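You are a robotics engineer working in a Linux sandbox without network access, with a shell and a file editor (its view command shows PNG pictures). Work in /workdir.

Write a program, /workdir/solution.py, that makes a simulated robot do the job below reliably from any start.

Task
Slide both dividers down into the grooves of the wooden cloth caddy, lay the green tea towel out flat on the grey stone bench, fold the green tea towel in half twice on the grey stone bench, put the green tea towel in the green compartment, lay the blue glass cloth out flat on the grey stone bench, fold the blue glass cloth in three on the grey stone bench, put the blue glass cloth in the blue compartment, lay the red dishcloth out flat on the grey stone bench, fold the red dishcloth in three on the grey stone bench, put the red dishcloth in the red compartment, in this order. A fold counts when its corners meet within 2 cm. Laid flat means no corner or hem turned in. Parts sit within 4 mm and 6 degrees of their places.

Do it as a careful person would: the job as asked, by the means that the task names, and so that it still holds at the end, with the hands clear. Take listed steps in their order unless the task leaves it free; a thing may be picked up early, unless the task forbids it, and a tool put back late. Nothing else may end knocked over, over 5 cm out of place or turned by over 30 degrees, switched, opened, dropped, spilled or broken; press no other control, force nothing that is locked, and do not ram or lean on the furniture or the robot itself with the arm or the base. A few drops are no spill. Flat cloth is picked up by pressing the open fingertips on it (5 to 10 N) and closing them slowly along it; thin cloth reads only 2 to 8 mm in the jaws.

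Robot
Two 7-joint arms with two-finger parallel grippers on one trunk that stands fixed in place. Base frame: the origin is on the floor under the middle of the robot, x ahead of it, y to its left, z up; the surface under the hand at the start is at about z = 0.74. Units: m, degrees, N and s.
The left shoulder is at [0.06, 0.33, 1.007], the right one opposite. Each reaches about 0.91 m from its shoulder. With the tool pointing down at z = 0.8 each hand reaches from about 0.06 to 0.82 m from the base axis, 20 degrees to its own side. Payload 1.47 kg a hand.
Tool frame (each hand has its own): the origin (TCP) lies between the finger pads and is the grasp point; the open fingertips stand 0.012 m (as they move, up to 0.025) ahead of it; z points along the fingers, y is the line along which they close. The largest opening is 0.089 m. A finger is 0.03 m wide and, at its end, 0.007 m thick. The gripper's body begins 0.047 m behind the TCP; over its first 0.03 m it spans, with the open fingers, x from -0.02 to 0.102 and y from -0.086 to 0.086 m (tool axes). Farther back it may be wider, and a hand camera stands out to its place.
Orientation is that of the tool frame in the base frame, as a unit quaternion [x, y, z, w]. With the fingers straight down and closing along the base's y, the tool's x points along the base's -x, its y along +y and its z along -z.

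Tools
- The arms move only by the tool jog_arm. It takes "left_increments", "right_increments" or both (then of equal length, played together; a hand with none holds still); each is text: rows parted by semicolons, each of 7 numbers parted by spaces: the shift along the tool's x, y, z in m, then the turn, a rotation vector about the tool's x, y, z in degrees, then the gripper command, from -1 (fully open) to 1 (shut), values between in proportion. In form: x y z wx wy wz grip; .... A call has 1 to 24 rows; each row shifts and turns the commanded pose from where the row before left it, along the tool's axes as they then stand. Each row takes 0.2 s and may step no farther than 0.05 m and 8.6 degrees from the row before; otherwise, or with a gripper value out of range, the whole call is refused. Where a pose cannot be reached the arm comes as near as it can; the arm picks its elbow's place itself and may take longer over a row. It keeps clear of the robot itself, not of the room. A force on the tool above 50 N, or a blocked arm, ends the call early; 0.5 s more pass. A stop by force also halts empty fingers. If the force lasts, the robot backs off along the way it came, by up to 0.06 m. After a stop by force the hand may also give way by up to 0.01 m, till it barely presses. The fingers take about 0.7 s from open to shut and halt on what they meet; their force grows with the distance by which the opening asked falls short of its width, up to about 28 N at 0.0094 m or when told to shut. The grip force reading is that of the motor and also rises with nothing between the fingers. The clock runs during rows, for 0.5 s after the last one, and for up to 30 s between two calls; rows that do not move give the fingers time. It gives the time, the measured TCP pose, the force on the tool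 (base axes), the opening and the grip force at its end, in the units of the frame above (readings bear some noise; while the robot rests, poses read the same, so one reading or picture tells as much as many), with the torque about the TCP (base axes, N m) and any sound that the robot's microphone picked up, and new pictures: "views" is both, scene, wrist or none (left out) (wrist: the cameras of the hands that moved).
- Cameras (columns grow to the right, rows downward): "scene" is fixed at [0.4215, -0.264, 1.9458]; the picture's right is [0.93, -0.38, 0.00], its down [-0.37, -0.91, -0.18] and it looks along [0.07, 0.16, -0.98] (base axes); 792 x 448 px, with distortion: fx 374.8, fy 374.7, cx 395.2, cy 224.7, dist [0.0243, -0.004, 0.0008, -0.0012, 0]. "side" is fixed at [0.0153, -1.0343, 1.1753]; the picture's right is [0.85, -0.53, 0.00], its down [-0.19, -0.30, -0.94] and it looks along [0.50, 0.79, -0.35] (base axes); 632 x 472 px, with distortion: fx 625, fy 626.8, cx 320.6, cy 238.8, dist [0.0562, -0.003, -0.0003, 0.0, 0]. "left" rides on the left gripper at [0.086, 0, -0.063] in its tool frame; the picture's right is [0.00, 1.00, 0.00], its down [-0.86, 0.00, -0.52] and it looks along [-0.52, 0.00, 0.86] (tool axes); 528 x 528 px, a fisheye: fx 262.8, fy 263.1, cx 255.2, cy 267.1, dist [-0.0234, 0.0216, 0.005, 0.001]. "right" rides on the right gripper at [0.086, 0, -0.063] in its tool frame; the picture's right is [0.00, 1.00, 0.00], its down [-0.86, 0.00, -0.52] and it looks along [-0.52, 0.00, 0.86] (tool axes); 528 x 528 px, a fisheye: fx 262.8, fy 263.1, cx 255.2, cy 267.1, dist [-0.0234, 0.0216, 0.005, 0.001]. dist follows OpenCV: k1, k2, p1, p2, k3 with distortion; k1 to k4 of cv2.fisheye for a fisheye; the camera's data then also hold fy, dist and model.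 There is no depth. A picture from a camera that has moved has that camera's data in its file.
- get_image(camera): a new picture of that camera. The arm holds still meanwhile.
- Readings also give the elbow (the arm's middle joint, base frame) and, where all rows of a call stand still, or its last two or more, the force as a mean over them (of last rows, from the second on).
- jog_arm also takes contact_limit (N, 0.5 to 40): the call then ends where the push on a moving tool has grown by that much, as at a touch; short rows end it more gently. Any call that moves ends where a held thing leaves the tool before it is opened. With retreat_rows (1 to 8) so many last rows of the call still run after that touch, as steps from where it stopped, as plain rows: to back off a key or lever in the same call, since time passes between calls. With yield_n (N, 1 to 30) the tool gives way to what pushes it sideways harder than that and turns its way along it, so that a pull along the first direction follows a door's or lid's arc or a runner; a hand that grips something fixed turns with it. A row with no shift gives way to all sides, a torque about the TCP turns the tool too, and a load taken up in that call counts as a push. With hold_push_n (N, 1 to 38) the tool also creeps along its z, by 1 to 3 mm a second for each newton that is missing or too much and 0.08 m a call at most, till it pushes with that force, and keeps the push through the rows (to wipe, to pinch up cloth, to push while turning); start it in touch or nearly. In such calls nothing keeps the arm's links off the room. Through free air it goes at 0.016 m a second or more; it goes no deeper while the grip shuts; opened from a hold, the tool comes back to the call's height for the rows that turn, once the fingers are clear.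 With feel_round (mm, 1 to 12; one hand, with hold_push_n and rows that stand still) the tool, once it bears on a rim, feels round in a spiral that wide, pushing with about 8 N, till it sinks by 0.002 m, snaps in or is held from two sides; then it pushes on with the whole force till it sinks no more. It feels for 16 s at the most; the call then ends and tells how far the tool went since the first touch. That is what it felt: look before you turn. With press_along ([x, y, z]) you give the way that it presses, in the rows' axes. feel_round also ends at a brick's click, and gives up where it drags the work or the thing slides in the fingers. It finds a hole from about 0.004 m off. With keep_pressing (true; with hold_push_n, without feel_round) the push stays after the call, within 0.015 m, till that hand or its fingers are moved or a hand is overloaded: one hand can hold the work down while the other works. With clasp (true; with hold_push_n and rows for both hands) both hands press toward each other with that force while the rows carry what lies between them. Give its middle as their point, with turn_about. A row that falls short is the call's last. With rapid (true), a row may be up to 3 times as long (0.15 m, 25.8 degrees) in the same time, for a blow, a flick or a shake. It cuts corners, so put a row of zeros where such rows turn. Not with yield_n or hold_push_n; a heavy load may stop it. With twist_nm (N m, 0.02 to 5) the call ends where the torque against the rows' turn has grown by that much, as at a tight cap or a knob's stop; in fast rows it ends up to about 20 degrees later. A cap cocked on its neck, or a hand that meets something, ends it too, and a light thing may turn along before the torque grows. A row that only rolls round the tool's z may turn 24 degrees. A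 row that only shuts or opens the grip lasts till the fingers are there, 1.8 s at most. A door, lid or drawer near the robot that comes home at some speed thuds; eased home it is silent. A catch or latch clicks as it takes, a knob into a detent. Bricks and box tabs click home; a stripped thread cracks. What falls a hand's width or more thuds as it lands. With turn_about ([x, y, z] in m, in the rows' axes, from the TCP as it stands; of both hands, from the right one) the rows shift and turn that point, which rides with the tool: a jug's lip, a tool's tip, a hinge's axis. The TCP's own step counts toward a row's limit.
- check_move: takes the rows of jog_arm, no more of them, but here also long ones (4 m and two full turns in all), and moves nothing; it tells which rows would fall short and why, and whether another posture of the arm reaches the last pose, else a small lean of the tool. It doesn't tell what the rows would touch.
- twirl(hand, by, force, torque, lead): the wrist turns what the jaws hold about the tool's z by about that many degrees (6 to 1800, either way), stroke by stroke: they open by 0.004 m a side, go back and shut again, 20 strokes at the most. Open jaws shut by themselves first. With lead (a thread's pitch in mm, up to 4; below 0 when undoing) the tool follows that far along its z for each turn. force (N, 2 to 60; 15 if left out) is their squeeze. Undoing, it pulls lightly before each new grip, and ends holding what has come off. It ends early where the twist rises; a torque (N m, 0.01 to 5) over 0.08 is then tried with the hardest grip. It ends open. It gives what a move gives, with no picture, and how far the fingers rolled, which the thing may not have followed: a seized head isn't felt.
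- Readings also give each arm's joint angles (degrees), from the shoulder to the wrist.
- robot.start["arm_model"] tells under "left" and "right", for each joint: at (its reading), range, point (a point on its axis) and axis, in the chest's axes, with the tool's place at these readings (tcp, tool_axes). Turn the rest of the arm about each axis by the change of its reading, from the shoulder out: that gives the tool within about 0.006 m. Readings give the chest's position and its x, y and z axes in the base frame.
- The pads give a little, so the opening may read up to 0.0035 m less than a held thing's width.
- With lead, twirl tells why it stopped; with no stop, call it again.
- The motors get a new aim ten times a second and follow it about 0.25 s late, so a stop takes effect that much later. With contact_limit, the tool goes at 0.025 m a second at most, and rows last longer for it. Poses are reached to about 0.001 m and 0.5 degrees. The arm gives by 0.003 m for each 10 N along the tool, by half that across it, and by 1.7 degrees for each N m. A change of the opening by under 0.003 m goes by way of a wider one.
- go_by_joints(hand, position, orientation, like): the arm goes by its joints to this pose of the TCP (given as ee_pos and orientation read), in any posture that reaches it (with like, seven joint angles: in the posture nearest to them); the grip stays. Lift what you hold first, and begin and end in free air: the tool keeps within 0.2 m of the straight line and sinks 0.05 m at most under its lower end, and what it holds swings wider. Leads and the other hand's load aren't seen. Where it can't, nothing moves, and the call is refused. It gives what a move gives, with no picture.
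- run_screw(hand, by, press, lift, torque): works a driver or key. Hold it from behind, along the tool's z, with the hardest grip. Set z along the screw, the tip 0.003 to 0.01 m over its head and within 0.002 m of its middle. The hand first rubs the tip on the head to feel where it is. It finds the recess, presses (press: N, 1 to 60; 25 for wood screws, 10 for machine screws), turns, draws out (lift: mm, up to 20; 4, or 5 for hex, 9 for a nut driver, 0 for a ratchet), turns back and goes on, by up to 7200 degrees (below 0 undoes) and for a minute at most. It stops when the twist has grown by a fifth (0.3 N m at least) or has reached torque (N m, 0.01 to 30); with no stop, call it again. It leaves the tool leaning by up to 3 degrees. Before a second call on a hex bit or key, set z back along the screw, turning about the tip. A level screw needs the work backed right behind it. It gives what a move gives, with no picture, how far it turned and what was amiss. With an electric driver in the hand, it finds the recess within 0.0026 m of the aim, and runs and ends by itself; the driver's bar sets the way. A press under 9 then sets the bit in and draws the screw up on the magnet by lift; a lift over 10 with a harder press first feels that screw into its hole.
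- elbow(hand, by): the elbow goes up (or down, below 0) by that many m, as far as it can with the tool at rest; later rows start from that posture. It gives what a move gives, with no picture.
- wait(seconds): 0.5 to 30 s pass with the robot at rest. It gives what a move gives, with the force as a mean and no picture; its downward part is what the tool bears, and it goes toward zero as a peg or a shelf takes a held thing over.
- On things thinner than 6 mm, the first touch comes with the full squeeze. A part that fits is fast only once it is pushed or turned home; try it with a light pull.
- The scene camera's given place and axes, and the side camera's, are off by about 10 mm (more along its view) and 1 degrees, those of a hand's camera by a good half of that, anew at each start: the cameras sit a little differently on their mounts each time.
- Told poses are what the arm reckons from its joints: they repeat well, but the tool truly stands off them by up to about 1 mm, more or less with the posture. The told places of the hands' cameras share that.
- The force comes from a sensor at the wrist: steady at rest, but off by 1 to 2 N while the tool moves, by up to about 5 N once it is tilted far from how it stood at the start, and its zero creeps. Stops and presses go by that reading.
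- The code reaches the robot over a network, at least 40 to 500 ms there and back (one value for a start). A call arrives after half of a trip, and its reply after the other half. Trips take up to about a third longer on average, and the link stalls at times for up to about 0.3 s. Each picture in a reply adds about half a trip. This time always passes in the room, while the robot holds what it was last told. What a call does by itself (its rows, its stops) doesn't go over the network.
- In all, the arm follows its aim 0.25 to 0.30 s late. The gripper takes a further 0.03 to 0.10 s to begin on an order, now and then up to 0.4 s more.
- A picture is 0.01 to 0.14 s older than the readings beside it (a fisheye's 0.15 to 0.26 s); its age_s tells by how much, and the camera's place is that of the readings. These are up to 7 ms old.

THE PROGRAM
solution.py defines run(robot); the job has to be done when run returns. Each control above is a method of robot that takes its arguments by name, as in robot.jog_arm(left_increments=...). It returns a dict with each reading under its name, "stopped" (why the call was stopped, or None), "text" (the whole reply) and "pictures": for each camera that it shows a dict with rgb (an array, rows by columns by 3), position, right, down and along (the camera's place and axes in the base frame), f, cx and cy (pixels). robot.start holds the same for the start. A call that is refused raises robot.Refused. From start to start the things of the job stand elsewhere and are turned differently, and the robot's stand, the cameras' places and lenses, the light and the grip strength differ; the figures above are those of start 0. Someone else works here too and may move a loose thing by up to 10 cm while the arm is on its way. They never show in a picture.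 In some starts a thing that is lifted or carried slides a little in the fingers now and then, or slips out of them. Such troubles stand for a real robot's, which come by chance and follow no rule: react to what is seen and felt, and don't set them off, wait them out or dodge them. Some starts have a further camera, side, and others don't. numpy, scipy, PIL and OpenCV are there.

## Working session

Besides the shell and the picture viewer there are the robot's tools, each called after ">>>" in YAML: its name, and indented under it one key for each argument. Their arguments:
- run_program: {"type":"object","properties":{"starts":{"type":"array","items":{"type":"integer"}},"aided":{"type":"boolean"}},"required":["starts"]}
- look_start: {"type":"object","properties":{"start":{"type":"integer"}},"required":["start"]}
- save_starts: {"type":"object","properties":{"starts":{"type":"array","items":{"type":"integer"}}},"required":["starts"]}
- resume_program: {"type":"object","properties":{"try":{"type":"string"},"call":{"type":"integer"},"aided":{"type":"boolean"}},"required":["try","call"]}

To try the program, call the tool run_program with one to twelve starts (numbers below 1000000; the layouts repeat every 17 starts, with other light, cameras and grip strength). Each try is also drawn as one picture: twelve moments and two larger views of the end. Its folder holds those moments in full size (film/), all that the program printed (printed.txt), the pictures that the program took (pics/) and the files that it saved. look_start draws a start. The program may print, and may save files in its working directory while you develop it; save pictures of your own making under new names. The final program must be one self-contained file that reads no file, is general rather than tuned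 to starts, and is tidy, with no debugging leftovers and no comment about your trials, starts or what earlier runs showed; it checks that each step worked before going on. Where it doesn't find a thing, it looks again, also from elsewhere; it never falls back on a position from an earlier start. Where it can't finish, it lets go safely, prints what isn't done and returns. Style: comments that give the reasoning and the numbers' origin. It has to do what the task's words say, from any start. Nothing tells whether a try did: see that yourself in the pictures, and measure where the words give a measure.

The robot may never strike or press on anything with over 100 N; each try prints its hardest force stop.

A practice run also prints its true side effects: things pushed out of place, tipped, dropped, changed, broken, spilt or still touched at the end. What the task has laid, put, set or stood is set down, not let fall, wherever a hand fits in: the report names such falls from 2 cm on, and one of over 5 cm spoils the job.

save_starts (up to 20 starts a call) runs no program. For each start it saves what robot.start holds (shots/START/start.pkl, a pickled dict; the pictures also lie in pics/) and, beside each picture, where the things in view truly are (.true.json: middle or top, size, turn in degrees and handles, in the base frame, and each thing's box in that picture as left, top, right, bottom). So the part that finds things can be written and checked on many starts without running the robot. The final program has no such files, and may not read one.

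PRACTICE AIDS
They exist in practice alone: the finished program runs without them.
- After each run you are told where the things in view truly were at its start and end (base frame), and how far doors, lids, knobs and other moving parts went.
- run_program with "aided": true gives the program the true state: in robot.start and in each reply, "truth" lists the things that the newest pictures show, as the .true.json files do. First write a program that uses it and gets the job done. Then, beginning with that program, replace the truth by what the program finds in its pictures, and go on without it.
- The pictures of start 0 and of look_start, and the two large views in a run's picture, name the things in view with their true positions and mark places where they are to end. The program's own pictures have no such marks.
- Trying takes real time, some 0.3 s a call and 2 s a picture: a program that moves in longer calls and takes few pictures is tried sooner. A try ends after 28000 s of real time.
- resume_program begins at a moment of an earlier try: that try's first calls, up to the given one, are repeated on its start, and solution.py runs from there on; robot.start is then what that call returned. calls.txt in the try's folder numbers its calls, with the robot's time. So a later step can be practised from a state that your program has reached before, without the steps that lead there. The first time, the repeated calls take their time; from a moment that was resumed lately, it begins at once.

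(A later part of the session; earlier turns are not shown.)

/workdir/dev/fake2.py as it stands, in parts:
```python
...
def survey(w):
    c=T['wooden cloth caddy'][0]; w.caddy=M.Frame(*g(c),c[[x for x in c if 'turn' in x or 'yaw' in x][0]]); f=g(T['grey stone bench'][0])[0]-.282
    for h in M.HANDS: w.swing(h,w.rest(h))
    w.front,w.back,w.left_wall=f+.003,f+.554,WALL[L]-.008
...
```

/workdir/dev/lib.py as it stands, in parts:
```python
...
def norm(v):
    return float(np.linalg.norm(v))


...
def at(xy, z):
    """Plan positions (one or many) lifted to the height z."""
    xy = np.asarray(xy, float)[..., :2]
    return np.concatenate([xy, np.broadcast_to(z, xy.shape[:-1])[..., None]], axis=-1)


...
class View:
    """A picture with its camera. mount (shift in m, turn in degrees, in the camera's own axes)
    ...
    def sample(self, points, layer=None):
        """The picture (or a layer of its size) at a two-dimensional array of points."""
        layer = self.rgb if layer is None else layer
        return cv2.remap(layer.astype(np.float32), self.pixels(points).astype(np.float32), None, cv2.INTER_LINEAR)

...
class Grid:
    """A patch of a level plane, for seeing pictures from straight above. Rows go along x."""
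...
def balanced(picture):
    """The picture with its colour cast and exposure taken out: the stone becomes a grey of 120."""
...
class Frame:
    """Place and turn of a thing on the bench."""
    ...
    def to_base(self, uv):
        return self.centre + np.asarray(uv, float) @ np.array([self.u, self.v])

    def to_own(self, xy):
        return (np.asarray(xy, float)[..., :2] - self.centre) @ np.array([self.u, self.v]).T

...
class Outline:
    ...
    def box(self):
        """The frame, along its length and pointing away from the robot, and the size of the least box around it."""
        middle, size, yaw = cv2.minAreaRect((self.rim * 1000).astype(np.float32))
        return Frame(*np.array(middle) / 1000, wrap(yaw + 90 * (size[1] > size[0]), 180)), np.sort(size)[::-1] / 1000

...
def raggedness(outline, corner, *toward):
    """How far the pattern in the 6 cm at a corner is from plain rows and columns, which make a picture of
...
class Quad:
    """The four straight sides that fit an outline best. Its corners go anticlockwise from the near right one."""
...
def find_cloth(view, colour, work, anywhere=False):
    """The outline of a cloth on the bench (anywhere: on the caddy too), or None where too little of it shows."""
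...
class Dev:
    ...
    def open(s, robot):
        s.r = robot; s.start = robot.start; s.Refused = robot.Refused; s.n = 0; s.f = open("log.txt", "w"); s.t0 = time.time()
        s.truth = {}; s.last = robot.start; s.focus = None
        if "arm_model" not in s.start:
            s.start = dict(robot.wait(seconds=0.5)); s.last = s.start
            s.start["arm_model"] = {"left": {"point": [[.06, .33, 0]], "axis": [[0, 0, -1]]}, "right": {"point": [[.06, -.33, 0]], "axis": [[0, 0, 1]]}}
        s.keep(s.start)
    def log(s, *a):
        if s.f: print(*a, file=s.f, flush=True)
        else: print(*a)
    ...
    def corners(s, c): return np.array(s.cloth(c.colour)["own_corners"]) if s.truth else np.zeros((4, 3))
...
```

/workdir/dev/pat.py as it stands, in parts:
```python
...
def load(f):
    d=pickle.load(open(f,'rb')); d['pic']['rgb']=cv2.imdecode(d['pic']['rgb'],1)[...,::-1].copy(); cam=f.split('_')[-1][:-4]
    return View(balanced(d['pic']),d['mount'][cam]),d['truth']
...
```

```bash
cd /workdir/dev; for s in 036_start95 039_start110 043_start127 044_start137; do grep -h "^bench" ../runs/$s/log.txt; grep -B7 "leant on" ../runs/$s/log.txt | grep -v "^      r" | cut -c1-190; echo; done; python3 - <<'E'
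import glob,re,numpy as np
for d in sorted(glob.glob('/workdir/runs/044*')+glob.glob('/workdir/runs/039*')):
    wall=None;m=[]
    for l in open(d+'/log.txt'):
        if l.startswith('bench'): wall=float(l.split()[3])
        if l.startswith('#'): call=l
        k=re.match(r'\s+l \[(.*?)\].*elb \[(.*?)\]',l)
        if k and wall:
            e=np.array(k[2].split(),float); m.append((round(wall-e[1],3),re.sub(r"_increments|'| real.*\n?|jog_arm",'',call)[:50]))
    m.sort(); print(d[-12:],m[0],m[1][0],m[3][0])
E
```

```text
bench 0.22500000000000012 0.7830000000000006 0.5870000000000006
NO ROOM 4 6 -0.022 {'l': (array([ 0.3217, -0.0399,  0.7712]), 144, array([ 16., -12.]))}
TROUBLE there is no room for that move
NO ROOM 8 28 -0.016 {'l': (array([0.532 , 0.0742, 1.05  ]), 270, array([0., 0.])), 'r': (array([ 0.42 , -0.312,  0.98 ]), 170, array([0., 0.]))}
NO ROOM 12 34 -0.012 {'l': (array([0.532 , 0.0742, 1.05  ]), 270, array([0., 0.])), 'r': (array([ 0.42 , -0.312,  0.98 ]), 170, array([0., 0.]))}
#294 jog_arm {'left_increments': 24, 'right_increments': 24} real 10/1395 sim 852.5 STOP stopped in row 6 (left hand): the arm was blocked (forearm on something outside); the commanded pose 
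      l [0.3672, 0.2185, 0.8801] F [1.4, -0.9, -0.3] T [0.13, 0.18, 0.04] gap 0.0135 0.0 elb [0.04 0.49 1.26] [ 71 -39 -47 158 -50  52  14]
      ! the left forearm leant on something, up to 33 N
TROUBLE stopped in row 6 (left hand): the arm was blocked (forearm on something outside); the commanded pose is now the measured one
#295 elbow {'hand': 'left', 'by': 0.08} real 2/1398 sim 854.5
      l [0.3669, 0.2181, 0.8803] F [0.6, -0.5, -0.6] T [0.06, 0.06, 0.02] gap 0.0135 0.0 elb [0.01 0.43 1.28] [ 51 -31 -28 160 -35  43   3]
      ! left hand out of reach, approached as far as the arm can: row 1
      ! the left forearm leant on something, up to 9 N

bench 0.22800000000000012 0.7860000000000006 0.5390000000000006
#169 jog_arm {'left_increments': 4, 'hold_push_n': 5} real 5/601 sim 389.2
      l [0.4326, 0.1535, 0.7571] F [1.4, -0.2, 5.0] T [0.03, 0.0, -0.03] gap 0.0796 1.9 elb [0.18 0.32 1.28] [ -5  16  29 141 -17  26  37]
#170 jog_arm {'left_increments': 3} real 4/605 sim 391.1
      l [0.4309, 0.1536, 0.8245] F [-0.1, 0.2, -0.1] T [-0.03, -0.01, -0.02] gap 0.08 0.0 elb [0.12 0.31 1.3 ] [ -9   3  34 140  -3  38  27]
#171 jog_arm {'left_increments': 15, 'right_increments': 15} real 3/608 sim 395.3
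      l [0.5811, 0.2656, 0.773] F [-0.1, 0.3, -0.3] T [-0.06, -0.01, 0.0] gap 0.0124 0.0 elb [0.23 0.42 1.23] [-39  33  39 123  21  27 -99]
      ! the left forearm leant on something, up to 5 N
#172 jog_arm {'left_increments': 8, 'right_increments': 8, 'hold_push_n': 5} real 4/612 sim 397.6
      l [0.5819, 0.2638, 0.7705] F [-0.2, 1.0, 4.1] T [-0.03, 0.02, -0.01] gap 0.0124 0.1 elb [0.23 0.42 1.23] [-38  33  39 122  21  26 -99]
      ! the left forearm leant on something, up to 7 N

bench 0.22600000000000012 0.7830000000000006 0.5330000000000006
#472 elbow {'hand': 'left', 'by': 0.08} real 1/2058 sim 1098.8
      l [0.518, 0.2588, 0.8258] F [-0.4, -0.1, -0.6] T [-0.03, -0.06, -0.03] gap 0.0348 0.0 elb [0.16 0.36 1.29] [-34  11  37 135  24  32 -67]
      ! left hand out of reach, approached as far as the arm can: row 1
ELBOW 0.009 0.04
#473 jog_arm {'left_increments': 6, 'right_increments': 6} real 3/2061 sim 1101.3
      l [0.5421, 0.3149, 0.7812] F [-0.3, -0.3, -0.4] T [0.01, -0.06, -0.01] gap 0.0116 0.0 elb [0.2  0.42 1.25] [ -44   25   38  129   29   31 -110]
      ! the left forearm leant on something, up to 24 N
#474 elbow {'hand': 'left', 'by': 0.08} real 2/2063 sim 1102.6
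      l [0.542, 0.3158, 0.7795] F [-0.4, -0.2, -0.6] T [-0.02, -0.08, 0.0] gap 0.0116 0.1 elb [0.2  0.4  1.26] [ -34   23   27  128   37   34 -115]
      ! left hand out of reach, approached as far as the arm can: row 1
      ! the left forearm leant on something, up to 21 N

bench 0.3280000000000002 0.8940000000000007 0.5360000000000006
#262 jog_arm {'left_increments': 8, 'right_increments': 8, 'hold_push_n': 5} real 3/1161 sim 564.7
      l [0.5772, 0.012, 0.8073] F [-0.1, 1.1, 0.2] T [-0.19, 0.0, 0.01] gap 0.0253 0.0 elb [0.24 0.23 1.23] [ 29  33   5 101 -15  40  68]
#263 jog_arm {'right_increments': 1} real 1/1162 sim 565.5
#264 jog_arm {'right_increments': 2, 'contact_limit': 8} real 4/1167 sim 569.9
      ! the right wrist leant on something, up to 7 N

039_start105 (np.float64(0.153), '#270  {left: 3, right: 3}') 0.153 0.163
039_start106 (np.float64(0.184), '#476  {left: 14, right: 14}') 0.184 0.204
039_start107 (np.float64(0.15), '#299  {left: 13, right: 13}') 0.15 0.17
039_start108 (np.float64(0.125), '#1008  {left: 6}') 0.125 0.135
039_start109 (np.float64(0.126), '#679  {left: 6, right: 6}') 0.146 0.156
039_start110 (np.float64(0.119), '#171  {left: 15, right: 15}') 0.119 0.129
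039_start111 (np.float64(0.157), '#160  {left: 20, right: 20}') 0.167 0.187
039_start112 (np.float64(0.157), '#114  {left: 4}') 0.157 0.157
039_start114 (np.float64(0.149), '#166  {left: 3, right: 3}') 0.159 0.159
039_start115 (np.float64(0.164), '#588  {left: 23, right: 23}') 0.164 0.174
039_start118 (np.float64(0.123), '#922  {left: 14, right: 14}') 0.123 0.153
039_start119 (np.float64(0.126), '#182  {left: 18, right: 18}') 0.136 0.146
044_start131 (np.float64(0.189), '#132  {left: 4}') 0.189 0.189
044_start132 (np.float64(0.17), '#1169  {left: 2, right: 2, contact_limit: 3}') 0.18 0.19
044_start133 (np.float64(0.129), '#503  {left: 9, right: 9}') 0.149 0.159
044_start134 (np.float64(0.146), '#149  {left: 6, right: 6}') 0.146 0.176
044_start135 (np.float64(0.208), '#1010  {left: 1}') 0.208 0.208
044_start136 (np.float64(0.142), '#157  {left: 6, right: 6}') 0.142 0.142
044_start137 (np.float64(0.146), '#727  {left: 6, right: 6}') 0.146 0.146
044_start138 (np.float64(0.116), '#214  {left: 6, right: 6}') 0.116 0.126
044_start139 (np.float64(0.126), '#1238  {left: 5, right: 5}') 0.126 0.136
044_start140 (np.float64(0.161), '#1121  {left: 12, right: 12}') 0.161 0.171
044_start141 (np.float64(0.127), '#1171  {left: 5, contact_limit: 8}') 0.137 0.137
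044_start142 (np.float64(0.135), '#396  {left: 6, right: 6}') 0.135 0.145
```

```bash
cd /workdir/dev; grep -n "def result" -A22 devlog.py | cut -c1-200; cat > z4.py <<'E'
import sys,glob,re,numpy as np
def unit(v): return v/np.linalg.norm(v)
A=[]
for d in sorted(sum((glob.glob(f'../runs/{r}_start*') for r in sys.argv[1:]),[])):
    L=open(d+'/log.txt').read().split('\n')
    for i,l in enumerate(L):
        m=re.match(r"RESULT (\d+) fold23\S+ (\[.*?\]) z (\[.*?\]) len (\[.*?\]) excess (\[.*?\]) wavy (\S+).* C (\[\[.*\]\])",l)
        if m:
            C=np.array(eval(m[7]),float); ln=eval(m[4]); z=np.array(eval(m[3]))
            o=np.argsort(C[:,1]); R=o[:2][np.argsort(C[o[:2],0])]; Lf=o[2:][np.argsort(C[o[2:],0])]
            v=unit(C[Lf].mean(0)-C[R].mean(0)); e=np.array([v[1],-v[0]])
            ins=[ln[0]/2+C[R[0]]@e, ln[0]/2-C[R[1]]@e, ln[2]/2+C[Lf[0]]@e, ln[2]/2-C[Lf[1]]@e]
            rej='REJ' if 'TROUBLE' in L[i+1] else ''
            print(d[-3:],m[1],m[2],'near/far R',np.round(ins[:2]),'L',np.round(ins[2:]),'z',z[[*R,*Lf]],'w',ln[0],ln[2],'taper',abs(ln[0]-ln[2]),abs(ln[1]-ln[3]),'ex',m[5],m[6],rej); A.append(ins+[ln[0],ln[2]])
print(np.median(A,axis=0))
E
python3 z4.py 044
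```

```text
56:    def result(s, c, name, o=None, quad=None, extra=()):
57-        q = quad or Quad(o); C = s.corners(c)
58-        s.log("RESULT", s.n, name, s.miss(c, name), "z", mm(C[:, 2] - .741), "len", mm(q.lengths), *extra, s.picks or "", "C", mm(C[:, :2] - q.corners.mean(axis=0))); s.picks = {}
59-        if o: s.draw(o, "_" + name, q.corners)
60-    def hanging(s, c, d):
61-        if not s.truth: return
62-        w = c.work; s.get_image(camera="scene"); C = s.corners(c) - (w.pose("right").tip + w.pose("left").tip) / 2
63-        s.log("HANG", mm(np.column_stack([C[:, :2] @ d, C[:, :2] @ across(d), C[:, 2]])), [w.pose(h).lean.round().tolist() for h in HANDS])
64-    fumbles = []
65-    def fumble(s, w, goal):
66-        if s.fumbles and s.fumbles.pop(0):
67-            part = s.rng.uniform(0.15, 0.95); s.log("BOARD dropped at", round(part, 2)); w.go("right", w.pose("right").toward(goal, part), speed=0.15)
68-            w.go("right", w.pose("right").toward(goal, 0.1).but(gap=0.03), goal.but(gap=0.03).shifted(UP * 0.02), speed=0.15); raise Trouble("test drop")
69-    snaps = True
70-    def snap(s, hand, name):
71-        if s.snaps: s.img(name, s.work.picture(hand)["rgb"] * 1.25)
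72-    def track(s, c):
73-        if not s.truth or not s.snaps: return
74-        s.get_image(camera="scene"); p = c.work.pose("right"); s.log("TRACK", mm(p.tip - [0, 0, .74]), p.lean.round(), round(p.yaw), mm(s.corners(c) - [0, 0, .74]))
75-    def pinched(s, w, hands, layers, attempt):
76-        s.log("LAYERS", layers, "try", attempt, mm(max(w.gathered[h] for h in hands)), s.picks.get("hump"), {h[0]: (round(w.gap(h) * 1000, 1), round(norm(w.pose(h).lean))) for h in hands})
77-    def stowed(s, c, white):
78-        w = c.work; v0 = COMPARTMENTS[c.colour][0]; v = View(balanced(s.pics["right"]), w.mount["right"])
131 485 [67, 71, -1, 0] near/far R [13. 10.] L [9. 6.] z [ 7 14  4 14] w 90 87 taper 3 3 ex [16, 11] 3.2 
131 609 [68, 86, -1, -1] near/far R [0. 2.] L [4. 5.] z [1 1 0 5] w 88 77 taper 11 13 ex [14, 7] 7.1 
133 383 [67, 67, 2, 7] near/far R [9. 6.] L [12.  8.] z [ 6 17  1 10] w 82 86 taper 4 3 ex [16, 9] 5.4 
133 579 [62, 48, 2, 3] near/far R [11.  6.] L [18. 13.] z [ 0 17  0 19] w 79 79 taper 0 14 ex [19, 6] 9.6 
134 628 [54, 66, 9, 11] near/far R [ 3. 17.] L [ 2. 17.] z [0 9 3 3] w 87 73 taper 14 4 ex [9, 7] 8.2 
134 766 [71, 65, 6, 4] near/far R [-0. 11.] L [ 6. 17.] z [ 0 17  1 22] w 82 88 taper 6 4 ex [12, 11] 13.4 
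136 465 [67, 72, -6, 0] near/far R [10. 17.] L [-2.  5.] z [ 6 14  0 20] w 94 75 taper 19 6 ex [12, 10] 6.9 REJ
136 541 [94, 87, -2, -1] near/far R [-6. -1.] L [-3.  1.] z [5 0 0 3] w 87 85 taper 2 9 ex [11, 11] 4.1 
136 856 [68, 67, -1, 15] near/far R [2. 6.] L [ 7. 11.] z [ 4  3  3 14] w 75 86 taper 11 3 ex [12, 7] 5.8 
137 659 [83, 65, 10, 5] near/far R [15. 14.] L [-2. -3.] z [ 0 18  0 11] w 94 77 taper 17 4 ex [15, 11] 9.6 REJ
137 995 [88, 70, 20, 8] near/far R [3. 2.] L [2. 1.] z [ 0 10  0 11] w 92 73 taper 19 15 ex [15, 13] 12.4 REJ
137 1195 [61, 69, 14, 13] near/far R [6. 4.] L [9. 7.] z [ 0 18  0 12] w 71 85 taper 14 0 ex [11, 4] 12.1 
137 1345 [69, 42, 13, 5] near/far R [14. 10.] L [21. 17.] z [ 0 15  1 11] w 93 80 taper 13 11 ex [18, 13] 8.7 
138 652 [60, 61, 10, 5] near/far R [12. -2.] L [23.  8.] z [ 0 10  0 21] w 70 91 taper 21 4 ex [3, 10] 5.6 REJ
138 746 [71, 72, 8, -1] near/far R [ 3. 10.] L [2. 8.] z [ 0  8  0 23] w 85 81 taper 4 11 ex [12, 10] 8.9 
138 1011 [56, 64, 12, 9] near/far R [21. 12.] L [16.  7.] z [ 0  2  0 15] w 89 87 taper 2 6 ex [10, 12] 5.4 
138 1535 [72, 63, 6, -7] near/far R [23.  8.] L [  4. -11.] z [ 0 19  0 15] w 94 65 taper 29 3 ex [11, 13] 12.6 REJ
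138 1605 [73, 73, 4, 6] near/far R [ 7. 10.] L [4. 7.] z [ 0 21  4  3] w 90 84 taper 6 9 ex [23, 11] 15.0 REJ
138 1689 [70, 64, 2, 8] near/far R [17.  3.] L [20.  7.] z [ 0 25  0  0] w 90 90 taper 0 9 ex [14, 13] 4.9 
139 1103 [75, 79, 19, 5] near/far R [-0. -3.] L [ 3. -0.] z [ 0 19  1 16] w 76 78 taper 2 5 ex [15, 2] 9.6 
139 1352 [65, 78, 5, 12] near/far R [ 7. 14.] L [-0.  7.] z [ 0 29  6 18] w 86 84 taper 2 10 ex [17, 13] 8.7 
140 948 [39, 64, -4, 0] near/far R [27.  4.] L [24.  1.] z [ 0 15  0  5] w 70 89 taper 19 1 ex [6, 14] 7.2 REJ
140 1047 [65, 65, 1, -5] near/far R [10.  8.] L [9. 8.] z [ 0  8  0 12] w 83 82 taper 1 7 ex [8, 6] 6.2 
140 1203 [73, 63, 9, 8] near/far R [-0.  8.] L [ 8. 16.] z [ 2 23  0 13] w 80 87 taper 7 2 ex [19, 8] 6.6 
141 1418 [69, 65, 1, 9] near/far R [-1.  9.] L [ 8. 17.] z [ 0 24  0 23] w 77 90 taper 13 3 ex [6, 8] 6.7 
142 1280 [68, 67, 10, 9] near/far R [ 3. 23.] L [-9. 11.] z [ 0 14  0 18] w 93 69 taper 24 2 ex [16, 7] 6.5 REJ
142 1376 [63, 62, 4, 0] near/far R [ 5. 18.] L [ 7. 19.] z [ 0  8  0 14] w 85 89 taper 4 8 ex [15, 10] 6.2 
142 1612 [64, 76, 3, 2] near/far R [1. 5.] L [13. 17.] z [ 4  2  0 13] w 82 94 taper 12 6 ex [15, 13] 9.4 
[ 6.50703584  8.34855872  6.89470725  7.49044685 85.5        84.5       ]
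```

```bash
cd /workdir/dev; cat > g4.py <<'E'
import sys,glob,re,numpy as np
def unit(v): return v/np.linalg.norm(v)
for d in sorted(sum((glob.glob(f'../runs/{r}_start*') for r in sys.argv[1:]),[])):
    L=open(d+'/log.txt').read().split('\n'); top=None; out=[]
    for i,l in enumerate(L):
        m=re.match(r"RESULT (\d+) (\S+) (\[.*?\]) z (\[.*?\]) (.*) C (\[\[.*\]\])",l)
        if m and len(eval(m[3]))==6 or (m and m[2].startswith('fold384')):
            C=np.column_stack([np.array(eval(m[6]),float),eval(m[4])]); k=m[2]
            if k.startswith('fold384'): top=None; out=[]; stage=1
            if k=='slid' and stage==1: 
                o=np.argsort(C[:,0]); top,bot=sorted(o[:2]),sorted(o[2:])
            if top is not None and (k.startswith('fold192') or k=='stowed' or (k=='slid' and stage==2)):
                stage=2
                c=C[:,:2].mean(0)
                if k=='slid' and not(c[0]<-80 and abs(c[1])>40): continue
                s=np.array([np.sign(c[0]),np.sign(c[1]),1]); R=(C-np.r_[C[bot,:2].mean(0),0])*s
                out.append(k[:5]+' '+' '.join('%d,%d,%d'%tuple(R[j]) for j in (*bot,*top))+(' REJ' if any('TROUBLE' in x for x in L[i+1:i+3]) else ''))
                if k=='stowed' or 'REJ' in out[-1]: print(d[-3:],m[1],' | '.join(out)); out=[]
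E
python3 g4.py 044; echo; python3 g4.py 043
```

```text
131 378 fold1 -2,3,0 2,-3,0 0,-10,15 5,-5,0 | slid -2,3,0 2,-3,0 0,-10,15 6,-5,0 | stowe 0,2,5 0,-2,8 9,-5,0 9,-3,10
132 382 fold1 2,1,3 -2,-1,4 13,2,1 6,-3,14 | slid 1,0,3 -1,0,4 12,0,0 6,-2,8 | stowe 0,1,9 0,-1,7 19,-1,8 18,-5,0
133 270 fold1 -1,0,1 1,0,3 5,-3,5 1,-7,7 | slid -1,0,1 1,0,3 5,-3,5 1,-6,7 | stowe -4,1,5 4,-1,5 8,-3,1 8,-8,0
134 307 fold1 0,2,2 0,-2,0 4,-3,8 -2,2,9 | slid 0,2,1 0,-2,0 3,-2,8 -2,3,10 | stowe 3,0,2 -3,0,4 14,-7,1 9,-2,1
136 338 fold1 1,-4,0 -1,4,3 2,-1,7 -6,-8,23 | slid 1,-4,0 -1,4,3 1,0,6 -7,-6,22 | stowe 0,-3,0 0,3,3 4,-3,8 -1,-6,11
137 389 fold1 -2,2,5 2,-2,0 1,3,23 12,5,13 | slid -2,2,5 2,-2,0 2,3,21 12,4,13 | stowe 1,2,7 -1,-2,18 16,3,0 19,3,3
138 437 fold1 3,-3,0 -3,3,1 9,4,3 7,-1,5 | slid 3,-3,0 -3,3,1 9,3,4 7,-1,5 | stowe 1,-1,7 -1,1,5 14,0,3 14,-2,1
139 994 fold1 1,-1,0 -1,1,0 0,4,8 -21,-15,18 | slid 1,-1,0 -1,1,0 0,4,7 -23,-13,17 | stowe -1,0,18 1,0,20 10,6,17 3,-4,0
140 333 fold1 2,-6,2 -2,6,5 5,4,12 -31,-22,19 REJ
140 810 fold1 -1,3,1 1,-3,0 -4,-13,14 -3,0,3 | slid -1,3,2 1,-3,0 -3,-13,13 -1,-1,4 | stowe 4,1,9 -4,-1,10 10,-17,0 9,-4,9
141 1273 fold1 0,1,0 0,-1,4 5,1,10 0,-6,11 | slid 1,1,0 -1,-1,3 4,2,10 -2,-5,12 | stowe -5,1,21 5,-1,7 15,0,3 11,-3,1
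142 1089 fold1 3,-4,2 -3,4,10 6,0,13 -5,4,13 | slid 3,-4,2 -3,4,9 6,0,12 -6,5,12 | stowe 0,-2,12 0,2,5 10,0,2 -2,6,0

121 505 fold1 0,-2,0 0,2,1 -3,5,9 -11,0,8 | slid -1,-2,0 1,2,0 -2,4,6 -10,0,6 | stowe -1,-1,12 1,1,9 2,4,1 -1,-2,0
123 323 fold1 1,2,3 -1,-2,0 -2,-7,17 -17,-17,6 | slid 1,2,5 -1,-2,0 0,-8,11 -16,-19,3 | stowe 10,0,7 -10,0,17 18,-7,0 -3,-17,5
124 495 fold1 0,4,2 0,-4,2 -11,0,22 2,6,3 REJ
125 684 fold1 1,-2,2 -1,2,3 -9,7,7 -12,-2,17 | slid 1,-2,2 -1,2,2 -9,6,6 -11,-4,16 | stowe -73,16,21 73,-16,26 91,-6,5 91,-15,0
128 671 fold1 1,5,4 -1,-5,0 -8,-5,20 -5,7,5 | slid 1,4,4 -1,-4,0 -4,-6,17 -6,6,6 | stowe 110,49,7 -110,-49,14 111,41,0 109,51,5 REJ
```

```bash
cd /workdir/dev; python3 zt.py 044; for d in ../runs/044_*; do grep -A2 "RESULT.* stowed" $d/log.txt | grep -v "^#\|^--\|STATE" | sed -e 's/ z .*//' | tr '\n' ' ' | sed -e 's/RESULT/\n/g' | sed -e "s/^/${d: -3}/" | grep stowed; echo; done | grep .; cat st.py | head -30; python3 st.py 044
```

```text
44_131 b Z:67/72 sl:67/72 t:67/72 t:67/72 t:68/78 t:70/88 t:70/59 S:73/58 3.6
44_131 r Z:86/68 sl:86/72 t:85/69 t:85/69 t:87/66 t:90/90 t:90/46 S:91/46 3.6
44_133 b Z:68/68 sl:67/67 t:67/67 t:61/67 t:60/68 t:64/68 t:63/62 S:70/62 3.2
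44_133 r Z:64/51 sl:70/53 t:76/45 t:70/46 t:75/56 t:76/67 t:64/47 S:85/47 3.8
44_134 b Z:68/55 sl:67/55 t:67/55 t:65/55 t:65/64 t:68/64 t:68/54 S:66/54 3.6
44_134 r Z:74/69 sl:72/69 t:74/64 t:70/64 t:70/72 t:72/66 t:73/56 S:80/56 3.6
44_136 b Z:87/94 sl:86/93 t:87/94 t:86/94 t:87/94 t:87/87 t:88/94 S:83/95 3.5
44_136 r Z:69/68 sl:68/75 t:67/76 t:59/76 t:58/69 t:61/70 t:56/71 S:63/72 3.5
44_137 b Z:71/65 sl:71/68 t:71/64 t:66/64 t:66/79 t:64/77 t:63/69 S:66/68 3.5
44_137 r Z:43/72 sl:42/71 t:43/70 t:28/70 t:27/69 t:24/68 t:25/70 S:30/70 3.5
44_138 b Z:66/57 sl:65/57 t:67/59 t:63/59 t:63/63 t:60/64 t:59/64 S:62/64 3.7
44_138 r Z:64/74 sl:64/75 t:64/76 t:64/77 t:65/78 t:63/77 t:64/52 S:59/51 3.7
44_139 b Z:82/79 sl:80/79 t:80/78 t:74/78 t:75/84 t:77/85 t:78/80 S:85/80 3.7
44_139 r Z:80/71 sl:77/72 t:77/62 t:70/62 t:73/80 t:71/81 t:71/56 S:74/55 3.7
44_140 b Z:67/65 sl:66/67 t:66/65 t:64/65 t:64/67 t:62/67 t:63/60 S:65/60 3.4
44_140 r Z:64/76 sl:64/75 t:65/76 t:61/76 t:60/78 t:60/81 t:54/63 S:61/63 3.4
44_141 b Z:73/70 sl:70/69 t:69/68 t:65/68 t:68/63 t:69/62 t:69/56 S:75/56 3.2
44_142 b Z:63/65 sl:63/66 t:64/64 t:59/65 t:61/69 t:63/67 t:64/58 S:64/59 3.5
44_142 r Z:76/65 sl:75/65 t:74/65 t:75/64 t:75/62 t:78/57 t:78/51 S:79/51 3.5
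131 378 stowed [5, 10, 12, 12, 13, 9] WAVY 4 
131 529 stowed [71, 58, 11, 2] WAVY 5 
131 652 stowed [45, 91, -9, -2] WAVY 17 
132 382 stowed [4, 9, 22, 19, 19, 20] WAVY 3 
133 270 stowed [8, 5, 16, 7, 14, 10] WAVY 8 
133 427 stowed [70, 62, 12, 6] WAVY 5 
133 624 stowed [24, -42, 79, 15] WAVY 17 
134 307 stowed [7, 6, 7, 19, 13, 13] WAVY 4 
134 671 stowed [54, 65, 4, 2] WAVY 6 
134 809 stowed [77, 54, 17, 6] WAVY 4 
136 338 stowed [8, 7, 9, 12, 9, 12] WAVY 3 
136 585 stowed [93, 84, -8, -7] WAVY 4 
136 897 stowed [61, 71, 5, 1] WAVY 3 
137 389 stowed [12, 4, 19, 25, 17, 26] WAVY 4 
137 1237 stowed [67, 62, 9, 21] WAVY 4 
137 1388 stowed [70, 29, 5, -1] WAVY 8 
138 437 stowed [3, 3, 14, 15, 14, 16] WAVY 4 
138 1053 stowed [62, 60, 7, 16] WAVY 7 
138 1734 stowed [51, 59, 2, 0] WAVY 8 
139 994 stowed [21, 4, 11, 19, 14, 21] WAVY 4 
139 1149 stowed [78, 84, 13, 16] WAVY 5 
139 1395 stowed [54, 69, 10, 23] WAVY 8 
140 810 stowed [16, 9, 23, 7, 21, 14] WAVY 7 
140 1089 stowed [60, 64, 0, 7] WAVY 6 
140 1245 stowed [61, 55, 8, -3] WAVY 6 
141 1273 stowed [6, 18, 11, 27, 28, 8] WAVY 3 
141 1460 stowed [74, 55, 11, 7] WAVY 10 
142 1089 stowed [13, 9, 10, 15, 15, 7] WAVY 5 
142 1425 stowed [57, 63, 3, -2] WAVY 3 
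142 1666 stowed [51, 77, 0, -7] WAVY 5 
from pat import *
import sys,re
rows=[];tiles=[]
for d in sorted(sum((glob.glob(f'../runs/{r}_start*') for r in sys.argv[1:]),[])):
    L=open(d+'/log.txt').read()
    for f in sorted(glob.glob(d+'/d*_stowed.jpg')):
        n=int(f.split('/')[-1][1:5]); col={'g':'green','b':'blue','r':'red'}[f.split('_')[-2]]; m=re.search(rf'^RESULT {n} stowed (\[.*?\])',L,re.M); bgr=cv2.imread(f)
        h=int(COMPARTMENTS[col][1]*500)-4; rgb=bgr[100-h:100+h,30:310,::-1].astype(np.float32)/1.25; weakest=rgb.min(-1)
        dye=tint(cv2.GaussianBlur(rgb,(0,0),1.0),col)
        white=(dye<0.6*np.median(dye))&(weakest>1.3*np.median(weakest))&(woodiness(rgb)<0.12)
        P=np.argwhere(white); lo,hi=np.percentile(P,[1,99],axis=0).astype(int); mask=np.zeros(white.shape,np.uint8); mask[lo[0]:hi[0],lo[1]:hi[1]]=1
        wv=waviness(dye,mask); size=(hi-lo)[::-1]-([192,135] if col=='green' else [239,80])
        M=eval(m[1]); im=bgr[100-h-4:100+h+4,20:320].copy(); im=cv2.resize(im,(180,100)); cv2.putText(im,f'w{wv:.0f} '+(str(max(M)) if col=='green' else ','.join(map(str,M))),(2,12),0,.45,(0,255,255),1); cv2.putText(im,str(size),(2,95),0,.45,(0,255,255),1); rows.append((col,-wv,len(rows),im))
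tiles=[r[-1] for r in sorted(rows)]
while len(tiles)%7: tiles.append(tiles[0]*0)
cv2.imwrite('/tmp/m.png',np.vstack([np.hstack(tiles[i:i+7]) for i in range(0,len(tiles),7)]))
```

View /tmp/m.png

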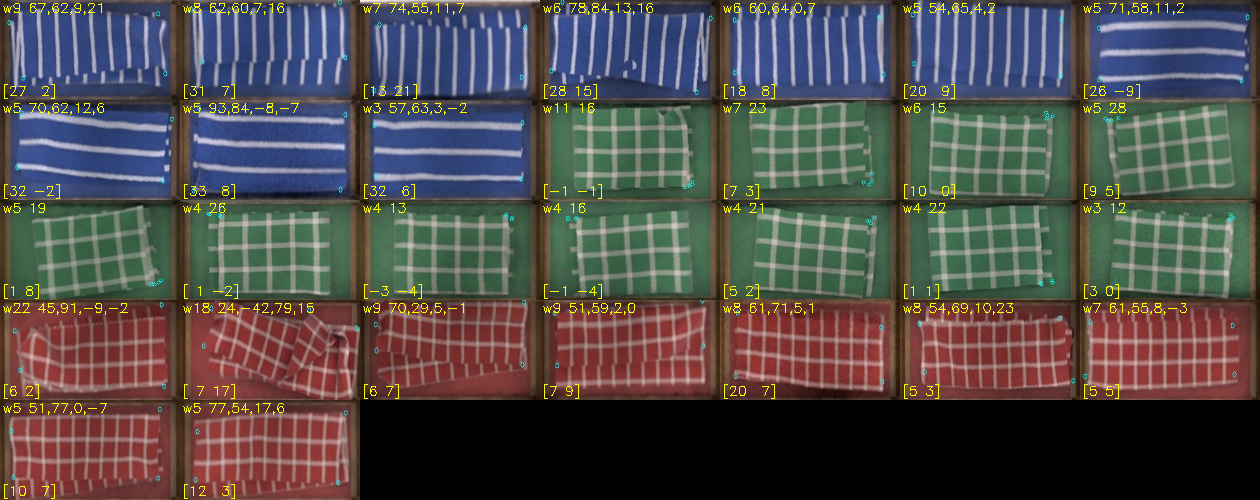

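```bash
cd /workdir/dev; cat pat.py | head -30; cat > z5.py <<'E'
from pat import *
import sys,re,pickle
import lib
from lib import *
rows=[]
class W: pass
for d in sorted(sum((glob.glob(f'../runs/{r}_start*') for r in sys.argv[1:]),[])):
    L=open(d+'/log.txt').read().split('\n')
    for i,l in enumerate(L):
        m=re.match(r"RESULT (\d+) fold23(\d)\S+ (\[.*?\]) z (\[.*?\]) len (\[.*?\]) excess (\[.*?\]) wavy (\S+).* C (\[\[.*\]\])",l)
        if not m: continue
        col='blue' if m[2]=='9' else 'red'
        fs=glob.glob(f'{d}/p{int(m[1]):04d}_left.pkl')
        if not fs: continue
        x=pickle.load(open(fs[0],'rb')); p=x['pic']; p['rgb']=cv2.imdecode(p['rgb'],1)[...,::-1].copy(); v=View(balanced(p),x['mount']['left'] if isinstance(x['mount'],dict) else x['mount'])
        w=W(); w.caddy=Frame(5,5,0); w.tray=None; w.front=.23; w.back=.85; w.left_wall=.58
        t=x['truth'].get('wooden cloth caddy'); 
        if t: w.caddy=Frame(*t[0]['centre'][:2],t[0]['yaw'])
        o=find_cloth(v,col,w); q=Quad(o); a,b,c,e=q.corners
        M=eval(m[3]); rej='REJ' if 'TROUBLE' in L[i+1] else ''
        f=o.box()[0]; f=Frame(*f.centre,f.yaw+(180 if f.yaw<0 else 0))
        g=Grid((-.06,-.14),(.06,.14),0,.001); im=v.sample(at(f.to_base(g.xy[...,::-1]),.745))*1.4; im=np.clip(im,0,255).astype(np.uint8)[...,::-1].copy()
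        for C in np.array(eval(m[8]))/1000+q.corners.mean(0):
            u=f.to_own(C); cv2.circle(im,(int(u[0]*1000+140),int(u[1]*1000+60)),2,(255,255,0),1)
        r=[raggedness(o,b,a,c),raggedness(o,c,e,b),raggedness(o,a,b,e),raggedness(o,e,c,a)]
        cv2.putText(im,f"{M[:2]} {' '.join('%.0f'%(100*k) for k in r)} {rej}",(2,11),0,.42,(0,255,255),1); rows.append((min(M[:2]),len(rows),im))
tiles=[r[-1] for r in sorted(rows)][:35]
while len(tiles)%5: tiles.append(tiles[0]*0)
cv2.imwrite('/tmp/m.png',np.vstack([np.hstack(tiles[i:i+5]) for i in range(0,len(tiles),5)]))
E
python3 z5.py 044
```

```text
from lib import *
import glob
def load(f):
    d=pickle.load(open(f,'rb')); d['pic']['rgb']=cv2.imdecode(d['pic']['rgb'],1)[...,::-1].copy(); cam=f.split('_')[-1][:-4]
    return View(balanced(d['pic']),d['mount'][cam]),d['truth']
def true(T,col): return [t for k,v in T.items() for t in v if k.startswith(col) and 'own_corners' in t][0]
if __name__=='__main__':
    ims=[]
    for f,col in (('026_start62/p0197','red'),('026_start71/p0171','red'),('026_start69/p0145','blue'),('026_start63/p0150','green'),('013_start60/p0114','green')):
        v,T=load(f'../runs/{f}_left.pkl'); C=np.array(true(T,col)['own_corners']); L=[norm(C[i]-C[(i+1)%4]) for i in range(4)]; print(col,mm(L))
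        a,b=(np.arange(-10,n+10,0.5)/n for n in (round(500*(L[0]+L[2])),round(500*(L[1]+L[3])))); a,b=a[:,None,None],b[None,:,None]
        P=C[0]*(1-a)*(1-b)+C[1]*a*(1-b)+C[2]*a*b+C[3]*(1-a)*b; P[...,2]=.742
        ims.append(np.clip(v.sample(P)*1.2,0,255).astype(np.uint8)[...,::-1].copy())
    H=max(i.shape[0] for i in ims); ims=[np.pad(i,((0,H-i.shape[0]),(0,0),(0,0))) for i in ims]; A,B=np.hstack(ims[:3]),np.hstack(ims[3:]); W=max(A.shape[1],B.shape[1])
    cv2.imwrite('/tmp/m.png',np.vstack([np.pad(x,((0,0),(0,W-x.shape[1]),(0,0))) for x in (A,B)]))
```

View /tmp/m.png

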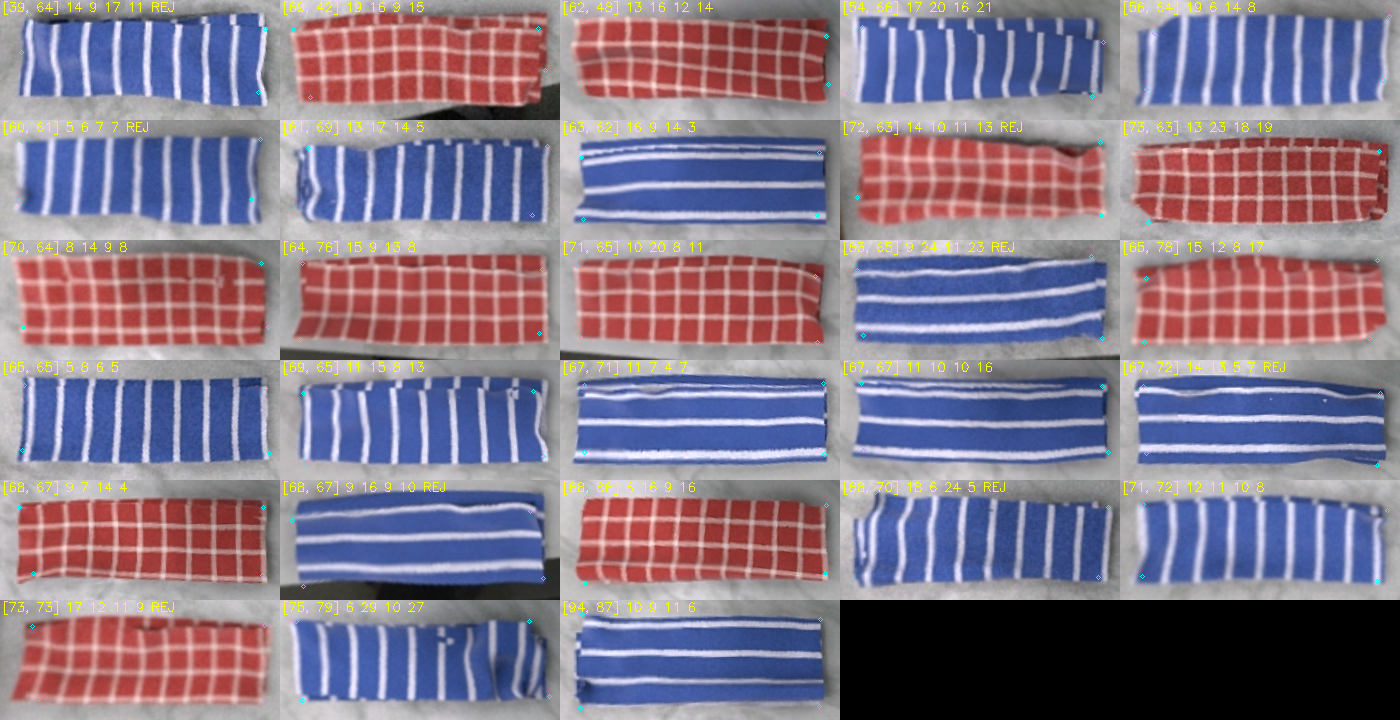

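```bash
cd /workdir/dev; cat > f2.py <<'E'
import sys,glob,re,numpy as np
R=[]
for d in sorted(sum((glob.glob(f'../runs/{r}_start*') for r in sys.argv[1:]),[])):
    L=open(d+'/log.txt').read().split('\n'); B=None; two=None
    for i,l in enumerate(L):
        m=re.match(r"TWO .* body (\S+) over (\S+)",l)
        if m: two=('near' if (float(m[1])>0)!=(m[2]=='True') else 'far ')+(' over' if m[2]=='True' else '     ')
        m=re.match(r"RESULT (\d+) (\S+) (\[.*?\]) z (\[.*?\]) (.*) C (\[\[.*\]\])",l)
        if not m: continue
        C=np.column_stack([np.array(eval(m[6]),float),eval(m[4])])
        if m[2]=='before': B=C
        if m[2].startswith('fold384') and B is not None:
            o=np.argsort(B[:,1]); s=''; worst=0
            for side in (o[:2],o[2:]):
                n,f=side[np.argsort(B[side,0])]; sg=np.sign(B[n,1]); dv=C[n]-C[f]
                s+=' | z n%2d f%2d  low-top %4d %4d %4d'%(B[n,2],B[f,2],dv[0],dv[1]*sg,dv[2]); worst=max(worst,np.linalg.norm(dv))
            R.append((two,round(worst),d[8:11]+d[-3:],s))
for r in sorted(R): print(*r)
E
python3 f2.py 043 044
```

```text
far       9 044136  | z n 0 f 0  low-top   -5    0   -1 | z n 7 f 0  low-top   -7    4   -3
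far       10 044134  | z n 0 f 0  low-top   -6    8    3 | z n 0 f 0  low-top   -6    0   -1
far       12 043125  | z n 8 f 5  low-top   -8    1   -9 | z n 1 f 3  low-top   -4    4   -8
far       13 044137  | z n 7 f 0  low-top   -3    1    0 | z n11 f 6  low-top   -6    5  -10
far       15 044131  | z n 0 f 2  low-top   -6    5   -1 | z n 2 f10  low-top   -8    3  -12
far       15 044138  | z n 0 f 0  low-top   -5    0   -1 | z n 0 f11  low-top   -5    8  -12
far       15 044142  | z n 0 f12  low-top   -7   10   -9 | z n 3 f 0  low-top    5   -4   -2
far       18 043128  | z n 9 f13  low-top  -10   10  -11 | z n 6 f 9  low-top   -8   -1  -10
far       18 044140  | z n 0 f12  low-top   -6    8  -15 | z n 3 f 0  low-top   -8    3   -2
far       27 044138  | z n 2 f 4  low-top   -5    8   -5 | z n 0 f15  low-top  -13   22   -8
far       31 044141  | z n 0 f 1  low-top   -5    5    2 | z n12 f19  low-top   14   11  -25
far       61 044140  | z n 0 f 7  low-top  -12    5   -4 | z n15 f 0  low-top  -37  -48   -2
far  over 12 044142  | z n10 f 8  low-top   -5   10   -4 | z n 0 f 0  low-top   -6   -3   -1
near      5 044133  | z n 2 f 0  low-top   -5    1    0 | z n 0 f 0  low-top    0   -2   -2
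near      7 043121  | z n 0 f 1  low-top   -7   -1   -2 | z n 8 f 3  low-top   -2    3    0
near      13 044132  | z n 0 f 6  low-top   -6    1  -11 | z n 0 f 0  low-top    1    7    0
near      27 043128  | z n 4 f 6  low-top   22   15   -5 | z n 1 f 5  low-top   14   -9   -3
near      28 044141  | z n 0 f 0  low-top    5   21    4 | z n12 f 8  low-top  -25   -6  -12
near      29 043123  | z n 1 f16  low-top    8   20  -20 | z n13 f 5  low-top   -6   -2   -6
near      29 044139  | z n 4 f 0  low-top   -2    3    0 | z n17 f 6  low-top  -23  -13  -11
near      33 043124  | z n 0 f 2  low-top   -9    0   -1 | z n 0 f 0  low-top  -33   -2    0
near      38 044142  | z n 0 f 1  low-top   32   -7    1 | z n 0 f 2  low-top  -11  -36    8
near      77 044141  | z n 2 f 0  low-top  -13   14    6 | z n10 f 6  low-top  -49  -59   -5
```

```bash
cd /workdir/dev; python3 - <<'E'
s=open('z4.py').read()
s=s.replace("    for i,l in enumerate(L):\n","""    two=None
    for i,l in enumerate(L):
        m=re.match(r"TWO .* body (\\S+) over (\\S+)",l)
        if m: two=('near' if (float(m[1])>0)!=(m[2]=='True') else 'far ')+(' over' if m[2]=='True' else '     ')
        m=re.match(r"CREASE (.*)",l)
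        if m: cr=m[1]
        m=re.match(r"PINCH 8 (.*)",l)
        if m: pn=' '.join(re.findall(r'=(\\S+)',l))
""")
s=s.replace("print(d[-3:],m[1],m[2],'near/far R',np.round(ins[:2]),'L',np.round(ins[2:]),'z',z[[*R,*Lf]],'w',ln[0],ln[2],'taper',abs(ln[0]-ln[2]),abs(ln[1]-ln[3]),'ex',m[5],m[6],rej)","print(two,'%3d'%max(np.abs(ins)),d[8:11],m[2],np.round(ins).astype(int),'w',ln[0],ln[2],re.sub(r\"[{}':]\",'',cr),pn,rej)")
open('z6.py','w').write(s)
E
python3 z6.py 044 | sort
```

```text
[ 6.50703584  8.34855872  6.89470725  7.49044685 85.5        84.5       ]
far         2 044 [88, 70, 20, 8] [3 2 2 1] w 92 73 0.018 l (270, 0), r (270, 0) 2.4 2.4 REJ
far         3 044 [75, 79, 19, 5] [ 0 -3  3  0] w 76 78 0.018 l (259, 0), r (259, 0) 1.9 1.9 
far         5 044 [68, 86, -1, -1] [0 2 4 5] w 88 77 0.018 l (264, 0), r (264, 0) 2.3 2.0 
far         5 044 [94, 87, -2, -1] [-6 -1 -3  1] w 87 85 0.018 l (265, 0), r (265, 10) 2.4 2.1 
far         9 044 [61, 69, 14, 13] [6 4 9 7] w 71 85 0.018 l (274, 0), r (274, 10) 2.4 3.5 
far         9 044 [65, 65, 1, -5] [10  8  9  8] w 83 82 0.018 l (104, 0), r (104, 10) 2.3 2.3 
far        11 044 [67, 67, 2, 7] [ 9  6 12  8] w 82 86 0.018 l (261, 0), r (261, 0) 2.4 2.4 
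far        11 044 [68, 67, -1, 15] [ 2  6  7 11] w 75 86 0.018 l (96, 0), r (276, 30) 2.4 2.4 
far        16 044 [73, 63, 9, 8] [ 0  8  8 16] w 80 87 0.018 l (283, 0), r (283, 0) 3.0 2.3 
far        17 044 [54, 66, 9, 11] [ 3 17  2 17] w 87 73 0.018 l (266, 0), r (266, 0) 2.4 
far        17 044 [62, 48, 2, 3] [11  6 18 13] w 79 79 0.018 l (260, 0), r (260, 0) 2.1 2.4 
far        19 044 [63, 62, 4, 0] [ 5 18  7 19] w 85 89 0.018 l (93, 0), r (93, 0) 2.9 2.4 
far        19 044 [70, 64, 2, 8] [17  3 20  7] w 90 90 0.018 l (270, 0), r (270, 0) 2.3 2.3 
far        21 044 [56, 64, 12, 9] [21 12 16  7] w 89 87 0.018 l (272, 0), r (272, 0) 2.1 2.1 
far        22 044 [60, 61, 10, 5] [12 -2 23  8] w 70 91 0.018 l (93, 0), r (93, 0) 2.3 2.3 REJ
near        9 044 [71, 72, 8, -1] [ 3 10  2  8] w 85 81 0.018 l (95, 0), r (95, 0) 2.3 2.3 
near       10 044 [73, 73, 4, 6] [ 7 10  4  7] w 90 84 0.018 l (267, 0), r (267, 0) 2.3 2.3 REJ
near       12 044 [67, 71, -1, 0] [13 10  9  6] w 90 87 0.018 l (259, 0), r (259, 0) 2.3 2.3 
near       15 044 [83, 65, 10, 5] [15 14 -2 -3] w 94 77 0.018 l (272, 0), r (272, 0) 2.0 2.4 REJ
near       16 044 [64, 76, 3, 2] [ 1  5 13 17] w 82 94 0.018 l (269, 0), r (269, 0) 2.4 2.4 
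near       16 044 [69, 65, 1, 9] [-1  9  8 17] w 77 90 0.018 l (271, 0), r (271, 0) 2.4 2.4 
near       16 044 [71, 65, 6, 4] [ 0 11  6 17] w 82 88 0.018 l (262, 0), r (262, 0) 2.4 2.4 
near       17 044 [67, 72, -6, 0] [10 17 -2  5] w 94 75 0.018 l (269, 0), r (269, 0) 2.8 2.4 REJ
near       21 044 [69, 42, 13, 5] [14 10 21 17] w 93 80 0.018 l (279, 0), r (279, 0) 2.4 2.4 
near       23 044 [68, 67, 10, 9] [ 3 23 -9 11] w 93 69 0.018 l (271, 0), r (271, 0) 2.4 2.4 REJ
near       27 044 [39, 64, -4, 0] [27  4 24  1] w 70 89 0.018 l (264, 0), r (264, 0) 2.3 2.7 REJ
near over  14 044 [65, 78, 5, 12] [ 7 14  0  7] w 86 84 0.018 l (281, 0), r (281, 0) 2.2 2.2 
near over  23 044 [72, 63, 6, -7] [ 23   8   4 -11] w 94 65 0.018 l (99, 0), r (99, 0) 2.1 2.3 REJ
```

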